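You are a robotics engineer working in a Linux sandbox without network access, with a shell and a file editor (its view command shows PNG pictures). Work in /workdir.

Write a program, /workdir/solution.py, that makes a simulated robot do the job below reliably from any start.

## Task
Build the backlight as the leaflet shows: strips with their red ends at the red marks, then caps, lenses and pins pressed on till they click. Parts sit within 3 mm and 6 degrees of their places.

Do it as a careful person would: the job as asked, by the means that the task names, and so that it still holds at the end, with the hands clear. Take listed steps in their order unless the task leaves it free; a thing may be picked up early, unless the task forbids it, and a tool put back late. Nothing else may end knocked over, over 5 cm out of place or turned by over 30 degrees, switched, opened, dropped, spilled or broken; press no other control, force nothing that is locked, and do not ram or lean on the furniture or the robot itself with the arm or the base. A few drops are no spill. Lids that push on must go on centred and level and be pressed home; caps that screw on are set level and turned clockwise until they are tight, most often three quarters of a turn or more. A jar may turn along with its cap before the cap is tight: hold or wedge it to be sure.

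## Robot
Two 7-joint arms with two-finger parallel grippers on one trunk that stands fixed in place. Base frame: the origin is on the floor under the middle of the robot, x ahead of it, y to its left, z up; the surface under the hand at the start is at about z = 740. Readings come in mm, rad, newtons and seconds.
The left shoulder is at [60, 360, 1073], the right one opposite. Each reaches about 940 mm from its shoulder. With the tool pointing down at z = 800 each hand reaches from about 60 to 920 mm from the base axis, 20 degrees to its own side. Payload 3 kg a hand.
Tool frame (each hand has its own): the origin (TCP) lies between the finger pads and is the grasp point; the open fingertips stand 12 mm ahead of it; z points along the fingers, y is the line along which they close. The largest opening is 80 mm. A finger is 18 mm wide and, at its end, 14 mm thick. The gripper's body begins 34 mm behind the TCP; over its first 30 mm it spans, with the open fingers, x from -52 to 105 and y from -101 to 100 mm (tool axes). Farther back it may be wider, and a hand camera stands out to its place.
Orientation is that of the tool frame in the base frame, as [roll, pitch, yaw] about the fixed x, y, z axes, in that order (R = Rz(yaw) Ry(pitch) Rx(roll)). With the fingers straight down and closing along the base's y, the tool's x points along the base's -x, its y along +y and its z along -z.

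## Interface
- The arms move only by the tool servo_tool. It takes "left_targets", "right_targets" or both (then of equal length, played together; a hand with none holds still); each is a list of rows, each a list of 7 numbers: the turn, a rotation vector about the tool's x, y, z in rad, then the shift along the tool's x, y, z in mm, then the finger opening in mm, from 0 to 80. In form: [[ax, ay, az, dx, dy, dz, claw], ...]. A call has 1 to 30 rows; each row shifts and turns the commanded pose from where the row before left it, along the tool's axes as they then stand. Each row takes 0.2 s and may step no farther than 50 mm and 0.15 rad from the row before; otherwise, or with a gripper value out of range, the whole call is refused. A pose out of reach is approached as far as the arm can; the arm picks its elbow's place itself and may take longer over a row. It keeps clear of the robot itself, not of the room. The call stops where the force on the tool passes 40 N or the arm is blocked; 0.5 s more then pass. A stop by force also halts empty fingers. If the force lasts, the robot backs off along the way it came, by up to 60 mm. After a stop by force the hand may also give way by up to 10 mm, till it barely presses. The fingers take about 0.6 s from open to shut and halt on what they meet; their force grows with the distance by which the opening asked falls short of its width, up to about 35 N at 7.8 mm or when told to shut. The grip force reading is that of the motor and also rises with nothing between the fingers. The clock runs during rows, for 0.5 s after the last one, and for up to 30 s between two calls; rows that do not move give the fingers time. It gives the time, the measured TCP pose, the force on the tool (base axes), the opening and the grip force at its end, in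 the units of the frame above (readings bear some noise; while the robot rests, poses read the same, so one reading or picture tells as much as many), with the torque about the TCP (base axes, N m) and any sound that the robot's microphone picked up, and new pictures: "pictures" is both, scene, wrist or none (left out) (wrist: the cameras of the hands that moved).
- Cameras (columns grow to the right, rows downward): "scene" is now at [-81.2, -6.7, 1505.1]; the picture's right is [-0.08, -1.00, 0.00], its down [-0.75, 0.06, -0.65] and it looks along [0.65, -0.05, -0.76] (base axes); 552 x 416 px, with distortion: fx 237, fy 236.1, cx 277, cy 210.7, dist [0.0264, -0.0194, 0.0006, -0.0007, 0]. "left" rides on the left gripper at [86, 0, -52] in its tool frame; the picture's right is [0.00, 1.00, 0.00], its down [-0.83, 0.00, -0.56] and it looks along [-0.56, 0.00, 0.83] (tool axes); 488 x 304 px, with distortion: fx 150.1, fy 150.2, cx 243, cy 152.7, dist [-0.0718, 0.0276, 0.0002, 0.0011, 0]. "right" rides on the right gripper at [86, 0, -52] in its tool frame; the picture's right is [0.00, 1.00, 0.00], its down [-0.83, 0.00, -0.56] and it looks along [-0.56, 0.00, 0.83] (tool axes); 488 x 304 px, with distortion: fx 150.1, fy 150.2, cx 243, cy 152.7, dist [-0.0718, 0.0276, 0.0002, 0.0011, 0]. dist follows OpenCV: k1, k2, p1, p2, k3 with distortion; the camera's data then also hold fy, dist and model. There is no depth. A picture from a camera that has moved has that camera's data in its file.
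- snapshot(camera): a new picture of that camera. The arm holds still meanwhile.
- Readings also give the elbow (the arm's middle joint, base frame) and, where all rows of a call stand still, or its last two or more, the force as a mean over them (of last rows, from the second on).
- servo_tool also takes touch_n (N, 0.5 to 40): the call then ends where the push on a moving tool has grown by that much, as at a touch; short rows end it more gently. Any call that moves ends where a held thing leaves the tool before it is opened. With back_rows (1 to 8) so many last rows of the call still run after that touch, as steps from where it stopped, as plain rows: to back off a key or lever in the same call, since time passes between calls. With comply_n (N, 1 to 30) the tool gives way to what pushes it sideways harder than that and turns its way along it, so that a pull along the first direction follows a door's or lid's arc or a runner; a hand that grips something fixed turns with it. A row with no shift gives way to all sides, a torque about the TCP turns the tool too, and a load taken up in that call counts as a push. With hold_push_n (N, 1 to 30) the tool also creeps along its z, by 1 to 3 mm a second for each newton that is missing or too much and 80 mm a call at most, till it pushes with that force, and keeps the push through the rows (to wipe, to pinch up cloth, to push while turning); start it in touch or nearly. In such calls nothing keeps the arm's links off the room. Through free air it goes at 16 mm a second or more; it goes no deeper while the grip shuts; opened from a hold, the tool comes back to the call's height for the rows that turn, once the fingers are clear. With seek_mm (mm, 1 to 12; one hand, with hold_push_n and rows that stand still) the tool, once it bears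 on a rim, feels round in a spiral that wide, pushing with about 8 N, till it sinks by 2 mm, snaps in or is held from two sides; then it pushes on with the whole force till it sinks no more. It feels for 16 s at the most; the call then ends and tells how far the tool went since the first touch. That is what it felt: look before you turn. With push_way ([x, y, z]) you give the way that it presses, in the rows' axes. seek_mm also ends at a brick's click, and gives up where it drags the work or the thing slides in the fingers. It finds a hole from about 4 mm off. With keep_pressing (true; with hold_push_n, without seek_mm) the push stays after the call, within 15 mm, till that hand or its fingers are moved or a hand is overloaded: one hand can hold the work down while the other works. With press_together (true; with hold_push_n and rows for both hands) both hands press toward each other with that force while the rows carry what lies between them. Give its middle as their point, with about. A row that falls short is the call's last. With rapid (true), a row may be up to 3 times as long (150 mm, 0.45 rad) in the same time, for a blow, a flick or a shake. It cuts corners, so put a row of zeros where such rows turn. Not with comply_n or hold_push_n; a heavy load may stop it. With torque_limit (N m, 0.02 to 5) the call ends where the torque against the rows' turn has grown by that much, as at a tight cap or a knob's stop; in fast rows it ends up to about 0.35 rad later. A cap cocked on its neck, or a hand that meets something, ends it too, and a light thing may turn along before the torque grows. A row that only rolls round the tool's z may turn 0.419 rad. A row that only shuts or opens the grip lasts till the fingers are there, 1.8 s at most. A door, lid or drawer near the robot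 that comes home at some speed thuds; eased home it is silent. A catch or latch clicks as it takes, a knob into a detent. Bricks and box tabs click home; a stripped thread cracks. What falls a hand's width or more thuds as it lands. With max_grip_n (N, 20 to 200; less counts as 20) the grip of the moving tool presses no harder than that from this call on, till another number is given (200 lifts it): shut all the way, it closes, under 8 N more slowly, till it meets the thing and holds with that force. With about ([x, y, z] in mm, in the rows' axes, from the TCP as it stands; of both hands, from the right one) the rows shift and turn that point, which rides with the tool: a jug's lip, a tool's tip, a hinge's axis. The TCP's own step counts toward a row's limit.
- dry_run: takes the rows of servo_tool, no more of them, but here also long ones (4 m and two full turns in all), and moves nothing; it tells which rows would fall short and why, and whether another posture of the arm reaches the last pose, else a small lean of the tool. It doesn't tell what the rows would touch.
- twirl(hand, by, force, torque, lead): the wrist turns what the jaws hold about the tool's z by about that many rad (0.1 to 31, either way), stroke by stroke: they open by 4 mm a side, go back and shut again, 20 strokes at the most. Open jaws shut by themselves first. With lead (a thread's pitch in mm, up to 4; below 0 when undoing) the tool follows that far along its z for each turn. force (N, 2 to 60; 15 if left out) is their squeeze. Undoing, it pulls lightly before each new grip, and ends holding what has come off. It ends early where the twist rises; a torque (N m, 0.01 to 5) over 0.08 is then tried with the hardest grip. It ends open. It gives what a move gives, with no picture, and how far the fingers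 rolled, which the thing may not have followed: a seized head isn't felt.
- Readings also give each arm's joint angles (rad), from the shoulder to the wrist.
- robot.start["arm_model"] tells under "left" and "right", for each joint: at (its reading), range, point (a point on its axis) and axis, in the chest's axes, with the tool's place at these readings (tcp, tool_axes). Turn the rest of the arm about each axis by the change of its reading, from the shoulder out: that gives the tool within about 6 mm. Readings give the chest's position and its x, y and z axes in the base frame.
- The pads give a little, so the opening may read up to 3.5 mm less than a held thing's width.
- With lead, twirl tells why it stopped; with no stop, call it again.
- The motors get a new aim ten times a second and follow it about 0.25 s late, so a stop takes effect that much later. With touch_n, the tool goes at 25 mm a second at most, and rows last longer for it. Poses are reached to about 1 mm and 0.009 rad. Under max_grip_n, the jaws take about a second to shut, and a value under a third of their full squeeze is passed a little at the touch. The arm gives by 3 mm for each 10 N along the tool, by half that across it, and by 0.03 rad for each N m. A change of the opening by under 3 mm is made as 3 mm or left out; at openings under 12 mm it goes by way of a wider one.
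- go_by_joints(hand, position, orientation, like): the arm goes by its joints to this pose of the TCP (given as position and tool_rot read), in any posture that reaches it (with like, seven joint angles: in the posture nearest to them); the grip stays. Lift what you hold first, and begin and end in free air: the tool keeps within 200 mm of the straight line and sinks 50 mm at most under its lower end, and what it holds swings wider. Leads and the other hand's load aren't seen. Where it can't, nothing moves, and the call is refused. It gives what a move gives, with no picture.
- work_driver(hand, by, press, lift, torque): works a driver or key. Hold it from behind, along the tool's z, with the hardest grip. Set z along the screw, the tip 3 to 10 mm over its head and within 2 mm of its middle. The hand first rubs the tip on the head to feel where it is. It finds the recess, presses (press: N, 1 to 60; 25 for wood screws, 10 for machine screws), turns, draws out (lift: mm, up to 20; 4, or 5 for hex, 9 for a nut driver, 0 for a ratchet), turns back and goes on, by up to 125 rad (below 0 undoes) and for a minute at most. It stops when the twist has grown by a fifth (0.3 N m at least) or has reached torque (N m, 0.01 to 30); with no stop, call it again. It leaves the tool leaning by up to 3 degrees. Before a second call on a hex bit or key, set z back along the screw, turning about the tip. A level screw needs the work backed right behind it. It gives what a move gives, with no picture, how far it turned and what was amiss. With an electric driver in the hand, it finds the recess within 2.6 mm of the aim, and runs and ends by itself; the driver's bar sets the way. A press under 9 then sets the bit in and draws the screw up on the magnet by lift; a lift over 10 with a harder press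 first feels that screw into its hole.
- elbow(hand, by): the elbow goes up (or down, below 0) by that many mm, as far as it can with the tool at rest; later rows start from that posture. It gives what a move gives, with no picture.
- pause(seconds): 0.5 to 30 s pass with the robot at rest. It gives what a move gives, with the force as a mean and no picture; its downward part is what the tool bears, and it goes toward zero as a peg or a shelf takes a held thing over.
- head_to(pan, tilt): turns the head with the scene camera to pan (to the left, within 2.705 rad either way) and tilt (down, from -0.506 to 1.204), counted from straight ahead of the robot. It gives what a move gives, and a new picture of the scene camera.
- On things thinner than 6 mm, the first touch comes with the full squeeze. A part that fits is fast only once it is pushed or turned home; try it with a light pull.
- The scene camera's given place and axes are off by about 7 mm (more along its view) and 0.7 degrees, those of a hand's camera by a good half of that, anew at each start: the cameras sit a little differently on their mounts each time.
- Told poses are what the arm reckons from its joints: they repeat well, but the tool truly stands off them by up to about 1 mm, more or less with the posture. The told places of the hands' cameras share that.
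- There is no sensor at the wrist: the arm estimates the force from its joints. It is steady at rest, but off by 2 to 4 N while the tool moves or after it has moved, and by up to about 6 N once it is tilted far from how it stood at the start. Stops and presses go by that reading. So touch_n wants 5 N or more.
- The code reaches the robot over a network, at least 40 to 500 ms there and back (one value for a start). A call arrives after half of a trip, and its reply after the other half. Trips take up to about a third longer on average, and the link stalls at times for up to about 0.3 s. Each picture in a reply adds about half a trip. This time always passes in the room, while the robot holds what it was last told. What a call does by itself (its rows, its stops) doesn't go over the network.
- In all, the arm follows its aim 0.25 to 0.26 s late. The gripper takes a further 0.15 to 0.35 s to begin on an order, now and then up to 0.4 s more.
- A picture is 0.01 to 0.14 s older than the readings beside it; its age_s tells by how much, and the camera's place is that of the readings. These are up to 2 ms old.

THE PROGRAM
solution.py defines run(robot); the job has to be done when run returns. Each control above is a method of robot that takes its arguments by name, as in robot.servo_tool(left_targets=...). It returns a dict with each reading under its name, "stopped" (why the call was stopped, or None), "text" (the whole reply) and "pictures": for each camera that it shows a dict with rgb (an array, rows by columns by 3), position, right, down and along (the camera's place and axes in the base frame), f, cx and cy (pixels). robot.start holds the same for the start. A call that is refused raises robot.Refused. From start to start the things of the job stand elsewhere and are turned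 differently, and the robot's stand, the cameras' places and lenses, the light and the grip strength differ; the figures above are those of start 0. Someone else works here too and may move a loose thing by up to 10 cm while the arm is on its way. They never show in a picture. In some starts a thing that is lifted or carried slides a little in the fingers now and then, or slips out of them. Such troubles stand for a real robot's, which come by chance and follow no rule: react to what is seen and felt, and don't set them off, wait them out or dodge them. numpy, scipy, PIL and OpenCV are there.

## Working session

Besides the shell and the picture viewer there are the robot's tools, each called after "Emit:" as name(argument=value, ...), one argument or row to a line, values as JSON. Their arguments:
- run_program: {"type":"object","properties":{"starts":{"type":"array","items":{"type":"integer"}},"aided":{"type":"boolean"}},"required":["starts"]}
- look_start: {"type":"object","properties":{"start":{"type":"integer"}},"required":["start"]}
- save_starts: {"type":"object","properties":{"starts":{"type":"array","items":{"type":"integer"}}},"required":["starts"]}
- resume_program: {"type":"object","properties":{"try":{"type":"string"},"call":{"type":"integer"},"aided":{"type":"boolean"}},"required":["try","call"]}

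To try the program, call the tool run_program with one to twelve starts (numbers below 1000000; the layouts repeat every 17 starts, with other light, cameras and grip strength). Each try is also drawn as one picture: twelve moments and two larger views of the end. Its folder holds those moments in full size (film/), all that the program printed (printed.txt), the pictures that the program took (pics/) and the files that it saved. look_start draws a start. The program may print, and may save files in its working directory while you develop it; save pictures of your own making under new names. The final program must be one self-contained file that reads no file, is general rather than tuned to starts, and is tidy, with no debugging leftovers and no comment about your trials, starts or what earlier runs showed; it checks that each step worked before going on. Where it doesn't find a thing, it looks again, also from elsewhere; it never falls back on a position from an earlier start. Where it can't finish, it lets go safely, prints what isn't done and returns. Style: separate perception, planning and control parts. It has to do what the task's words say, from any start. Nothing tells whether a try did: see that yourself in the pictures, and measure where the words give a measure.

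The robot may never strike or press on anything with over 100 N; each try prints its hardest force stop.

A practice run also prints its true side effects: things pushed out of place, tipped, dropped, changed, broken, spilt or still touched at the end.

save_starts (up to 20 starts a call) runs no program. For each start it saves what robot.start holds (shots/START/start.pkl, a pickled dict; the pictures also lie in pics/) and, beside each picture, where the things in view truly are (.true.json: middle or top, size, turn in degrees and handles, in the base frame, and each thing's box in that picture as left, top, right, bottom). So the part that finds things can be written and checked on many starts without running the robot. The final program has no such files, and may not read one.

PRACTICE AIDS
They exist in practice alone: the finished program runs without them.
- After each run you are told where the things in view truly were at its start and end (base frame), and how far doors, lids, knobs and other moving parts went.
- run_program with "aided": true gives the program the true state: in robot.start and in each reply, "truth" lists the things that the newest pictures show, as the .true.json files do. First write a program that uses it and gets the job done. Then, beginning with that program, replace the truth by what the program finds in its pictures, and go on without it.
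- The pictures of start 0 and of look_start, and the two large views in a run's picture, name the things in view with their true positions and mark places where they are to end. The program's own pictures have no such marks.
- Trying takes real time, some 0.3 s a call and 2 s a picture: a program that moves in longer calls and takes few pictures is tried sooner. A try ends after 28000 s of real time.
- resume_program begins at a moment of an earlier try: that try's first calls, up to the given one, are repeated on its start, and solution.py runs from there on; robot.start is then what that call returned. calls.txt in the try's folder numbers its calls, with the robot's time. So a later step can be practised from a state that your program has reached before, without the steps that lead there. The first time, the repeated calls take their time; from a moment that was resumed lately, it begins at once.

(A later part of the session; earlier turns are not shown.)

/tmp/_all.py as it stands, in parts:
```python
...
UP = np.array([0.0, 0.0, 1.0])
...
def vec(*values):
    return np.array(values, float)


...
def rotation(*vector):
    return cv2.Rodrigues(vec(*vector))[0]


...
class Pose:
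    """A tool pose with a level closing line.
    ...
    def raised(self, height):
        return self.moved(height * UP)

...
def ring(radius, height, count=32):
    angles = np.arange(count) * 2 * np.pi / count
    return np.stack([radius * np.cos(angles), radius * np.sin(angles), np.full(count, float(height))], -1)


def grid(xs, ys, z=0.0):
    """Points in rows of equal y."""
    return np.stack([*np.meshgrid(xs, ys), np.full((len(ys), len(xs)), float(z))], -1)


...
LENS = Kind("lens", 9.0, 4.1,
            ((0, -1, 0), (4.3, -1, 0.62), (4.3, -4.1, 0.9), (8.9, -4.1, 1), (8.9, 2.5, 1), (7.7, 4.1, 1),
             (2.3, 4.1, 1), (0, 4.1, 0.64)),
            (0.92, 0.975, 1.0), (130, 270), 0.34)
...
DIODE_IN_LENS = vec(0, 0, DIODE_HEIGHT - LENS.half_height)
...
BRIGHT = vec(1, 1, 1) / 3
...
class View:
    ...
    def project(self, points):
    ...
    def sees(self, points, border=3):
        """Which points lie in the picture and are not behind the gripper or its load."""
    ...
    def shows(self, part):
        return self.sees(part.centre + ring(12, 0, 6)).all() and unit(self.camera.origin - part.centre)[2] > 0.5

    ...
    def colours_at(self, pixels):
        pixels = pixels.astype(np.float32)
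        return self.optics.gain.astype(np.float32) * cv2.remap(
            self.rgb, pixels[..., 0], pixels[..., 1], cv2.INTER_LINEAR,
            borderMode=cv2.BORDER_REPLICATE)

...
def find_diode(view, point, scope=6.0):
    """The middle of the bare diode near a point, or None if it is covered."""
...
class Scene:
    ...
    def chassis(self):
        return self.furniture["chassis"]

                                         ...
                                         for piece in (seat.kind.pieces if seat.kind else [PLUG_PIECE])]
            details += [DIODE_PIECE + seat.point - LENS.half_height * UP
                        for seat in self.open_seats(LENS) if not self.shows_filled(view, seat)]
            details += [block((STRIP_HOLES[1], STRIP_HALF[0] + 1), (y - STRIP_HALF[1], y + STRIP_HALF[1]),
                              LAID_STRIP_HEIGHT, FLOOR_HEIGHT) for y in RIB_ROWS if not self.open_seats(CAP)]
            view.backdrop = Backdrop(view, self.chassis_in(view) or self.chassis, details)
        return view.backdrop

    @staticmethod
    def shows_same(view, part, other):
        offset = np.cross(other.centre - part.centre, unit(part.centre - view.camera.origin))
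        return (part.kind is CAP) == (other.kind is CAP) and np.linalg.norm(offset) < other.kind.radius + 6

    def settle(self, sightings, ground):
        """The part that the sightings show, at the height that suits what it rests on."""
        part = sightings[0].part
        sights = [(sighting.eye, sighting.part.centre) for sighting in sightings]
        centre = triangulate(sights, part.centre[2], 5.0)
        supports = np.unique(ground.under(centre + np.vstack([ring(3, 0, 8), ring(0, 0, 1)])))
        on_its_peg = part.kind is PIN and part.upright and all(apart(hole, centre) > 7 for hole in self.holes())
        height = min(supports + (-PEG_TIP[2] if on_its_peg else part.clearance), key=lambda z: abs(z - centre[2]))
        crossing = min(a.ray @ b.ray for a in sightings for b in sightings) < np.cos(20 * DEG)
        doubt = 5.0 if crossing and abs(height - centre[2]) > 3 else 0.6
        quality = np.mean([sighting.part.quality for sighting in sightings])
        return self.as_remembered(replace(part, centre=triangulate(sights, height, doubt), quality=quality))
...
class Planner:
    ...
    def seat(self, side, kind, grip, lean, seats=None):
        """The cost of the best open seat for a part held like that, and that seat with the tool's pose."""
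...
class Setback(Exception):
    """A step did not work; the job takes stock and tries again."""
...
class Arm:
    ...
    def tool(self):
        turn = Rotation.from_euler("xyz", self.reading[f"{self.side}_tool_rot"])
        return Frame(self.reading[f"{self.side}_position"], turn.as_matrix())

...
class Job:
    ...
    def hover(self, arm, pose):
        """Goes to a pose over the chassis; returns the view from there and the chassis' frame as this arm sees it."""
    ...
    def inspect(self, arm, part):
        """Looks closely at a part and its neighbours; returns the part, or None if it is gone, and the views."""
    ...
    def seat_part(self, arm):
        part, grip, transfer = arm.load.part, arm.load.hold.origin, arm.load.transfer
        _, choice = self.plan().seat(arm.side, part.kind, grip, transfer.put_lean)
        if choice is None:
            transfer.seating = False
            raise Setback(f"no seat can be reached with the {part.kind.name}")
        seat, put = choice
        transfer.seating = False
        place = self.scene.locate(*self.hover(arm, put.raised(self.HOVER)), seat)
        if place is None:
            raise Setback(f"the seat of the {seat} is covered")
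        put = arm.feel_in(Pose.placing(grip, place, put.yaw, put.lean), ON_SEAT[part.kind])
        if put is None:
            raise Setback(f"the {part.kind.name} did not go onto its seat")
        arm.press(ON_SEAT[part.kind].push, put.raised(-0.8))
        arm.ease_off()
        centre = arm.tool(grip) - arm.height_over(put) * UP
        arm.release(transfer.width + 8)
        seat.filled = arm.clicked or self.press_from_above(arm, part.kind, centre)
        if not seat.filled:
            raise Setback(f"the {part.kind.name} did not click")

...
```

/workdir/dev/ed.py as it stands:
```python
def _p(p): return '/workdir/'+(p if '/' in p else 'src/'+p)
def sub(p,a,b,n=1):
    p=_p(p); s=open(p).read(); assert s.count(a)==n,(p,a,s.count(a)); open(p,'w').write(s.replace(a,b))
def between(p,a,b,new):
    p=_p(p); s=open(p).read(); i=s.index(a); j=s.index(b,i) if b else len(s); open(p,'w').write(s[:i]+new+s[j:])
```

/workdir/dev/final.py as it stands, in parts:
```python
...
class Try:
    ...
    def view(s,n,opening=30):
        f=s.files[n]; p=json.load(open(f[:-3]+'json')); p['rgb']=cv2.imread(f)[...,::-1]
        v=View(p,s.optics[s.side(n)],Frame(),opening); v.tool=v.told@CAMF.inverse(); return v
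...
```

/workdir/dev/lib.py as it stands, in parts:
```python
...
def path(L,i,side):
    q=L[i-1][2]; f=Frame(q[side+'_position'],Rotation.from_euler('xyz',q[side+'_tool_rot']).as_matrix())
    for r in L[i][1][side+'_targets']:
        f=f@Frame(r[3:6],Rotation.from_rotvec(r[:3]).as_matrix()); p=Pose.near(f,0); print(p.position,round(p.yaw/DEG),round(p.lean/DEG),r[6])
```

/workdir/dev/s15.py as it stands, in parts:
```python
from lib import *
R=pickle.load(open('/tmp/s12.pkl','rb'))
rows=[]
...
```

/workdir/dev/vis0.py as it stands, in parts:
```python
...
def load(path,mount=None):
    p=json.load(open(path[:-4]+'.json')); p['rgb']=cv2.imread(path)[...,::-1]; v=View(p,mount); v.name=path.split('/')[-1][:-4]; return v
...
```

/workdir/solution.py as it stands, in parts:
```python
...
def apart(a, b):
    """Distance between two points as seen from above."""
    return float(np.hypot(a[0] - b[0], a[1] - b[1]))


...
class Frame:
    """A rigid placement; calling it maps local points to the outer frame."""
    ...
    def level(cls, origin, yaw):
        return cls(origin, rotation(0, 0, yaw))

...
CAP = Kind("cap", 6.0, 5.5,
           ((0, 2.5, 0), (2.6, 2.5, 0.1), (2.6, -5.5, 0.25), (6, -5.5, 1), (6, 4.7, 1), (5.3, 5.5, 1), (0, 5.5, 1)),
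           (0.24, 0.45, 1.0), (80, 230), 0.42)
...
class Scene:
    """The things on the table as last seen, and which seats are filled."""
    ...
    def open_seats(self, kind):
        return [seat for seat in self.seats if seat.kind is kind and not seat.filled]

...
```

```bash
cd /workdir/dev && cat > s16.py <<'EOF'
import numpy as np
np.set_printoptions(precision=2, suppress=True, linewidth=170)
A=np.load('/tmp/s15.npy')
def rep(n,E): 
    h=np.hypot(*E.T); print(f'{n:28s} mean',E.mean(0),'rms',np.sqrt((E**2).mean(0)),'>1.2',(h>1.2).sum(),'>1.5',(h>1.5).sum(),'>2',(h>2).sum(),'top',np.sort(h)[-6:])
rep('now',A[:,:2])
for con in (0,.02,.03,.04,.05):
  for g in ((.6,.6),(.7,.7),(.75,.75),(.8,.8),(.6,.9)):
    ok=(A[:,8]>con)&(A[:,9]==0)
    rep(f'{con} {g} {ok.sum()}',A[:,2:4]-ok[:,None]*A[:,4:6]*g)
ok=(A[:,8]>.04)&(A[:,9]==0); E=A[:,2:4]-ok[:,None]*A[:,4:6]*.7
for i in np.argsort(-np.hypot(*E.T))[:14]: print(i,'now',A[i,:2],'tab',A[i,2:4],'res',A[i,4:6],'con',A[i,8].round(2),A[i,9],'lean',A[i,11].round(),'->',E[i])
EOF
python3 s16.py
```

```text
now                          mean [0.   0.15] rms [0.86 0.76] >1.2 120 >1.5 61 >2 19 top [2.4  2.49 2.53 2.54 2.67 3.05]
0 (0.6, 0.6) 347             mean [-0.05  0.04] rms [0.69 0.56] >1.2 50 >1.5 24 >2 5 top [1.93 2.03 2.16 2.19 2.68 3.27]
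0 (0.7, 0.7) 347             mean [-0.12  0.02] rms [0.71 0.55] >1.2 50 >1.5 28 >2 5 top [1.97 2.01 2.16 2.33 2.91 3.51]
0 (0.75, 0.75) 347           mean [-0.16  0.01] rms [0.72 0.55] >1.2 53 >1.5 30 >2 6 top [2.05 2.07 2.16 2.4  3.02 3.64]
0 (0.8, 0.8) 347             mean [-0.2  0. ] rms [0.74 0.55] >1.2 57 >1.5 31 >2 6 top [2.14 2.15 2.16 2.48 3.14 3.76]
0 (0.6, 0.9) 347             mean [-0.05 -0.01] rms [0.69 0.56] >1.2 52 >1.5 25 >2 6 top [2.02 2.14 2.16 2.18 2.71 3.28]
0.02 (0.6, 0.6) 341          mean [-0.05  0.04] rms [0.7  0.56] >1.2 51 >1.5 24 >2 5 top [1.93 2.03 2.16 2.19 2.68 3.27]
0.02 (0.7, 0.7) 341          mean [-0.12  0.02] rms [0.71 0.55] >1.2 51 >1.5 28 >2 5 top [1.97 2.01 2.16 2.33 2.91 3.51]
0.02 (0.75, 0.75) 341        mean [-0.16  0.02] rms [0.73 0.55] >1.2 54 >1.5 30 >2 5 top [1.94 2.07 2.16 2.4  3.02 3.64]
0.02 (0.8, 0.8) 341          mean [-0.2   0.01] rms [0.74 0.55] >1.2 58 >1.5 31 >2 5 top [1.92 2.14 2.16 2.48 3.14 3.76]
0.02 (0.6, 0.9) 341          mean [-0.05 -0.01] rms [0.7  0.56] >1.2 53 >1.5 25 >2 5 top [1.83 2.02 2.16 2.18 2.71 3.28]
0.03 (0.6, 0.6) 338          mean [-0.05  0.04] rms [0.71 0.57] >1.2 52 >1.5 24 >2 6 top [2.03 2.16 2.19 2.68 3.07 3.27]
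0.03 (0.7, 0.7) 338          mean [-0.12  0.03] rms [0.72 0.56] >1.2 52 >1.5 28 >2 6 top [2.01 2.16 2.33 2.91 3.07 3.51]
0.03 (0.75, 0.75) 338        mean [-0.16  0.02] rms [0.74 0.56] >1.2 55 >1.5 31 >2 6 top [2.07 2.16 2.4  3.02 3.07 3.64]
0.03 (0.8, 0.8) 338          mean [-0.19  0.01] rms [0.75 0.56] >1.2 58 >1.5 32 >2 6 top [2.14 2.16 2.48 3.07 3.14 3.76]
0.03 (0.6, 0.9) 338          mean [-0.05 -0.01] rms [0.71 0.56] >1.2 54 >1.5 25 >2 6 top [2.02 2.16 2.18 2.71 3.07 3.28]
0.04 (0.6, 0.6) 334          mean [-0.05  0.04] rms [0.71 0.57] >1.2 52 >1.5 24 >2 6 top [2.03 2.16 2.19 2.68 3.07 3.27]
0.04 (0.7, 0.7) 334          mean [-0.12  0.03] rms [0.72 0.56] >1.2 52 >1.5 28 >2 6 top [2.01 2.16 2.33 2.91 3.07 3.51]
0.04 (0.75, 0.75) 334        mean [-0.15  0.02] rms [0.74 0.56] >1.2 55 >1.5 31 >2 6 top [2.07 2.16 2.4  3.02 3.07 3.64]
0.04 (0.8, 0.8) 334          mean [-0.19  0.01] rms [0.75 0.56] >1.2 58 >1.5 32 >2 6 top [2.14 2.16 2.48 3.07 3.14 3.76]
0.04 (0.6, 0.9) 334          mean [-0.05 -0.01] rms [0.71 0.56] >1.2 54 >1.5 25 >2 6 top [2.02 2.16 2.18 2.71 3.07 3.28]
0.05 (0.6, 0.6) 324          mean [-0.03  0.04] rms [0.72 0.57] >1.2 54 >1.5 25 >2 7 top [2.16 2.19 2.24 2.68 3.07 3.27]
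0.05 (0.7, 0.7) 324          mean [-0.1   0.02] rms [0.74 0.56] >1.2 54 >1.5 29 >2 7 top [2.16 2.24 2.33 2.91 3.07 3.51]
0.05 (0.75, 0.75) 324        mean [-0.13  0.01] rms [0.75 0.56] >1.2 57 >1.5 32 >2 7 top [2.16 2.24 2.4  3.02 3.07 3.64]
0.05 (0.8, 0.8) 324          mean [-0.17  0.  ] rms [0.77 0.56] >1.2 60 >1.5 33 >2 7 top [2.16 2.24 2.48 3.07 3.14 3.76]
0.05 (0.6, 0.9) 324          mean [-0.03 -0.02] rms [0.72 0.56] >1.2 55 >1.5 26 >2 7 top [2.16 2.18 2.24 2.71 3.07 3.28]
345 now [ 1.1  -0.32] tab [ 1.76 -0.35] res [-2.45  0.25] con 0.15 0.0 lean 0.0 -> [ 3.47 -0.53]
175 now [2.48 1.  ] tab [2.9  1.01] res [1.98 1.31] con 0.03 0.0 lean 10.0 -> [2.9  1.01]
14 now [-1.44  0.33] tab [-1.25  0.34] res [ 2.27 -0.42] con 0.12 0.0 lean 20.0 -> [-2.84  0.63]
313 now [-1.48  0.64] tab [-1.28  0.63] res [1.5  0.75] con 0.2 0.0 lean 0.0 -> [-2.33  0.1 ]
186 now [-3.01  0.46] tab [-2.11  0.45] res [0.03 0.56] con -0.0 0.0 lean 20.0 -> [-2.11  0.45]
1 now [-1.45  1.13] tab [-0.87  1.11] res [1.5  0.74] con 0.21 0.0 lean -0.0 -> [-1.93  0.59]
351 now [1.89 0.73] tab [2.32 0.7 ] res [0.5  0.87] con 0.12 0.0 lean 10.0 -> [1.97 0.1 ]
13 now [0.61 1.95] tab [2.06 1.92] res [0.89 1.24] con 0.1 0.0 lean 20.0 -> [1.44 1.05]
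81 now [-0.75  0.58] tab [-0.75  0.58] res [1.41 0.36] con 0.17 0.0 lean 0.0 -> [-1.74  0.33]
248 now [-1.1   1.13] tab [-1.1   1.12] res [0.48 0.13] con 0.16 0.0 lean -0.0 -> [-1.43  1.03]
262 now [-0.76 -1.45] tab [-0.28 -1.45] res [ 1.12 -0.07] con 0.13 0.0 lean 0.0 -> [-1.06 -1.4 ]
140 now [1.37 0.74] tab [1.59 0.73] res [1.59 0.18] con 0.01 0.0 lean -0.0 -> [1.59 0.73]
153 now [-1.08 -1.33] tab [-0.38 -1.33] res [ 1.5 -0.5] con 0.12 0.0 lean 21.0 -> [-1.43 -0.99]
103 now [ 0.57 -0.67] tab [ 0.27 -0.67] res [1.96 0.89] con 0.05 0.0 lean 0.0 -> [-1.1  -1.29]
```

```bash
cd /workdir && grep -n "^def \|^class " src/b3_parts.py && grep -n "def strip_in_hand" -A16 src/b*.py && python3 - <<'EOF'
import sys
sys.path.insert(0,'/workdir/dev')
from ed import *
import inspect
print(inspect.getsource(sub))
EOF
tail -40 src/b3_parts.py
```

```text
8:def surface(kind):
23:class Sighting:
34:def running_median(image, known, half=30, stride=3):
43:class Backdrop:
100:class Patch:
182:def attitudes(kind):
188:def best_sightings(patches, guess):
212:def strip_in_hand(view, hold):
src/b3_parts.py:212:def strip_in_hand(view, hold):
src/b3_parts.py-213-    """Where a strip lies in the tool's frame, even if it has slid or swung between the pads, or None."""
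src/b3_parts.py-214-    spread, best = (3, 1, 1.5, 0.02, 0.03, 0.01), (0.7, None)
src/b3_parts.py-215-    for shift, swing in itertools.product((0, -7, 7), vec(0, -4, 4, -9, 9, -15, 15) * DEG):
src/b3_parts.py-216-        guess = Frame((shift, 0, 0), rotation(0, swing, 0)) @ hold
src/b3_parts.py-217-        fit = fit_outline([view.of_load], strip_outline, nudged(view.tool @ guess), spread, (5, 3, 2, 2))
src/b3_parts.py-218-        if fit.support > best[0] and fit.count > 25:
src/b3_parts.py-219-            best = (fit.support, guess @ Frame.nudge(fit.values))
src/b3_parts.py-220-        if best[0] > 0.82:
src/b3_parts.py-221-            break
src/b3_parts.py-222-    return best[1]
def sub(p,a,b,n=1):
    p=_p(p); s=open(p).read(); assert s.count(a)==n,(p,a,s.count(a)); open(p,'w').write(s.replace(a,b))

    """The ways in which a part may rest on a level surface."""
    standing = [(0.0, 0.0)] if kind is PIN else [(0.0, 0.0), (0.0, np.pi)]
    return standing + [(yaw, np.pi / 2) for yaw in np.arange(0, 360, 20) * DEG]


def best_sightings(patches, guess):
    """Finds the kind and attitude that best explain all the patches; returns a sighting for each."""
    def merit(sightings):
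        tilt = sightings[0].part.tilt
        likelihood = 1.0 if tilt in (0, np.pi) else 0.99 if tilt == np.pi / 2 else 0.94
        return likelihood * sum(sighting.gain for sighting in sightings)

    def best_of(parts):
        return max(([patch.match(part) for patch in patches] for part in parts), key=merit)

    def refined(best, *steps):
        for name, step in steps:
            part = best[0].part
            best = best_of(replace(part, **{name: getattr(part, name) + k * step * DEG}) for k in (0, -1, 1, -2, 2))
        return best

    kinds = [CAP] if guess.kind is CAP else [LENS, PIN]
    best = best_of(Part(kind, guess.centre, *attitude) for kind in kinds for attitude in attitudes(kind))
    if best[0].part.tilt == np.pi / 2:
        best = refined(best, ("yaw", 6), ("tilt", 15), ("yaw", 3))
        best = refined(best, *[("tilt", 5)] * (best[0].part.tilt != np.pi / 2), ("yaw", 1.5))
    return best


def strip_in_hand(view, hold):
    """Where a strip lies in the tool's frame, even if it has slid or swung between the pads, or None."""
    spread, best = (3, 1, 1.5, 0.02, 0.03, 0.01), (0.7, None)
    for shift, swing in itertools.product((0, -7, 7), vec(0, -4, 4, -9, 9, -15, 15) * DEG):
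        guess = Frame((shift, 0, 0), rotation(0, swing, 0)) @ hold
        fit = fit_outline([view.of_load], strip_outline, nudged(view.tool @ guess), spread, (5, 3, 2, 2))
        if fit.support > best[0] and fit.count > 25:
            best = (fit.support, guess @ Frame.nudge(fit.values))
        if best[0] > 0.82:
            break
    return best[1]
```

```bash
cd /workdir && cat >> src/b3_parts.py <<'EOF'


def lens_in_hand(view, grip):
    """Where a lens' middle lies in the tool's frame: between the expected place and what its dimple shows."""
    steps = np.arange(-7, 7.1, 0.25)
    shifts = grid(steps, steps)
    light = view.colours_at(view.project(view.tool(grip) + LENS.half_height * UP + shifts)) @ BRIGHT + 1
    shade = cv2.GaussianBlur(light, (0, 0), 5) / cv2.GaussianBlur(light, (0, 0), 11)
    near = np.linalg.norm(shifts, axis=-1) < 3.5
    shift = shifts[near][shade[near].argmin()]
    plausible = abs(shift).max() < 3 and np.linalg.norm(shift) < 3
    return grip + 0.6 * shift @ view.tool.axes if plausible else grip
EOF
python3 - <<'EOF'
import sys
sys.path.insert(0,'/workdir/dev')
from ed import *
sub('b4_scene.py','''    @staticmethod
    def locate(view, chassis, seat):
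        """Where a seat is, or None if it is covered; strips have some play, so a lens goes by its diode."""
        diode = chassis(seat.point + DIODE_IN_LENS)
        if seat.kind is not LENS or not view.sees(diode + ring(6, 0, 8)).all():
            return chassis(seat.point)
        seen = find_diode(view, diode)
        return None if seen is None else seen - DIODE_IN_LENS
''','''    def locate(self, view, chassis, seat):
        """Where a seat is, or None if it is covered; strips have some play, so a lens goes by its diode."""
        place, diode = chassis(seat.point), self.chassis(seat.point + DIODE_IN_LENS)
        if seat.kind is not LENS or not view.sees(diode + ring(6, 0, 8)).all():
            return place
        seen = find_diode(view, diode)
        return None if seen is None else vec(*seen[:2], place[2])
''')
sub('e_job.py','''        place = self.scene.locate(*self.hover(arm, put.raised(self.HOVER)), seat)
        if place is None:
            raise Setback(f"the seat of the {seat} is covered")
''','''        view, chassis = self.hover(arm, put.raised(self.HOVER))
        place = self.scene.locate(view, chassis, seat)
        if place is None:
            raise Setback(f"the seat of the {seat} is covered")
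        if part.kind is LENS:
            grip = lens_in_hand(view, grip)
''')
EOF
grep -n "DIODE_IN_LENS =\|^DIODE_HEIGHT\|^LAID_STRIP" src/a_geometry.py
cd dev && cat > s17.py <<'EOF'
from lib import *
import _all
R=[r for r in pickle.load(open('/tmp/s12.pkl','rb')) if r['err'] is not None]
def rep(n,E): 
    h=np.hypot(*E.T); print(f'{n:28s} mean',E.mean(0),'rms',np.sqrt((E**2).mean(0)),'>1.2',(h>1.2).sum(),'>1.5',(h>1.5).sum(),'>2',(h>2).sum(),'top',np.sort(h)[-6:])
rows=[]
for r in R:
    v=r['view']; v.rgb=v.rgb.astype(np.float32); ax=rotation(0,0,Pose.near(v.tool,0).yaw).T
    d0=r['diode']; d1=find_diode(v,vec(*d0[:2],r['table']+16))
    if d1 is None: continue
    g=lens_in_hand(v,r['grip']); c=v.tool(g)-v.tool(r['grip'])
    assert abs(c[2])<1e-6
    rows.append((*(ax@r['err'])[:2],*(ax@(r['err']+(d1-d0)*(1,1,0)))[:2],*(ax@c)[:2]/.6))
A=np.array(rows); rep('now',A[:,:2])
h=np.hypot(*A[:,4:6].T)
for lim in (2,2.25,2.5,2.75,3.01): rep(f'{lim} {((h<lim)&(h>0)).sum()}',A[:,2:4]-.6*A[:,4:6]*(h<lim)[:,None])
EOF
python3 s17.py
```

```text
177:LAID_STRIP_HEIGHT = 13.0
186:DIODE_HEIGHT = 3.0
282:DIODE_IN_LENS = vec(0, 0, DIODE_HEIGHT - LENS.half_height)
now                          mean [0.   0.15] rms [0.86 0.76] >1.2 120 >1.5 61 >2 19 top [2.4  2.49 2.53 2.54 2.67 3.05]
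2 315                        mean [0.04 0.04] rms [0.81 0.57] >1.2 66 >1.5 41 >2 14 top [2.47 2.5  2.64 2.69 2.85 3.07]
2.25 329                     mean [0.01 0.04] rms [0.77 0.58] >1.2 60 >1.5 33 >2 12 top [2.47 2.5  2.64 2.69 2.85 3.07]
2.5 340                      mean [-0.02  0.03] rms [0.75 0.57] >1.2 57 >1.5 31 >2 11 top [2.37 2.64 2.68 2.69 2.85 3.27]
2.75 344                     mean [-0.03  0.04] rms [0.73 0.56] >1.2 54 >1.5 29 >2 9 top [2.19 2.2  2.37 2.68 2.85 3.27]
3.01 349                     mean [-0.05  0.04] rms [0.71 0.56] >1.2 52 >1.5 26 >2 7 top [2.13 2.15 2.19 2.68 2.85 3.27]
```

```bash
cd /workdir && python3 - <<'EOF'
import sys
sys.path.insert(0,'/workdir/dev')
from ed import *
sub('b3_parts.py','''    plausible = abs(shift).max() < 3 and np.linalg.norm(shift) < 3
    return grip + 0.6 * shift @ view.tool.axes if plausible else grip
''','''    return grip + 0.6 * shift @ view.tool.axes if np.linalg.norm(shift) < 3 else grip
''')
EOF
cat src/*.py > solution.py && python3 -m py_compile solution.py && awk 'length>120' solution.py | wc -l && cp solution.py bak/final_042.py && rm -rf bak/src_042 && cp -r src bak/src_042 && (python3 -m pyflakes solution.py 2>&1 | head) ; grep -n "open(\|truth\|pickle" solution.py | head; grep -n "#" solution.py | grep -v "=====" | head -60; cd dev && python3 - <<'EOF'
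from lib import *
r=pickle.load(open('/tmp/s12.pkl','rb'))[5]; v=r['view']; v.rgb=v.rgb.astype(np.float32)
s=Scene(); s.table=r['table']; s.furniture['chassis']=Frame.level((*r['chassis'].origin[:2],r['table']),r['chassis'].yaw)
seat=min(s.open_seats(LENS),key=lambda x:apart(s.chassis(x.point),r['diode']))
print(s.locate(v,r['chassis'],seat),r['diode']-DIODE_IN_LENS,lens_in_hand(v,r['grip']),r['grip'])
print(s.locate(v,r['chassis'],s.open_seats(CAP)[0]))
EOF
```

```text
0
python3.13: No module named pyflakes
19:# Geometry
156:# Drawings of the things
161:# The chassis: origin under its middle, x away from the red marks.
179:# A strip: origin in the middle of its upper face, x away from the red end.
192:# What the parts are supplied on: origin under the middle, x along the longer side.
203:# The leaflet: origin in the middle of its lower edge, x toward its back.
209:# Each thing as convex pieces.
318:# The gripper, in the tool frame.
341:# Perception: pictures and outline fitting
344:# Colour mixes in which the inside of an outline is brighter than its outside.
352:# Stands for an outline whose inside may differ from its outside in any way.
609:        # Blur makes bright things look a little larger; allow for it in each colour mix.
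625:# Perception: the large things
907:        # The two arms don't quite agree, so only one of them is asked.
913:    # A red mark in line with two diodes looks much like a strip, so each diode goes to the best claim on it.
922:# Perception: the small parts
1042:        # A cap, and all that lies on white, is told by its hue, so what a shadow could do counts for less.
1065:        # The wall of a hollow is shaded even where it faces up.
1155:# Perception: what is known to be where
1455:# Planning
1638:    # Ways and views
1720:    # Strips
1803:    # Caps, lenses and pins
2016:# Control
2023:# A picture that can't be made sense of counts as a setback, too.
2186:        # The force reading drifts while the tool moves, so an early stop is tried once more.
2250:# The job
2311:    # Getting about
2374:    # Taking stock
2465:    # Strips
2552:    # Caps, lenses and pins
[421.25 -66.88 757.9 ] [422.   -66.46 757.9 ] [ 2.62 -0.6  11.45] [ 3.6  0.  11.1]
[ 394.52 -131.99  759.3 ]
```

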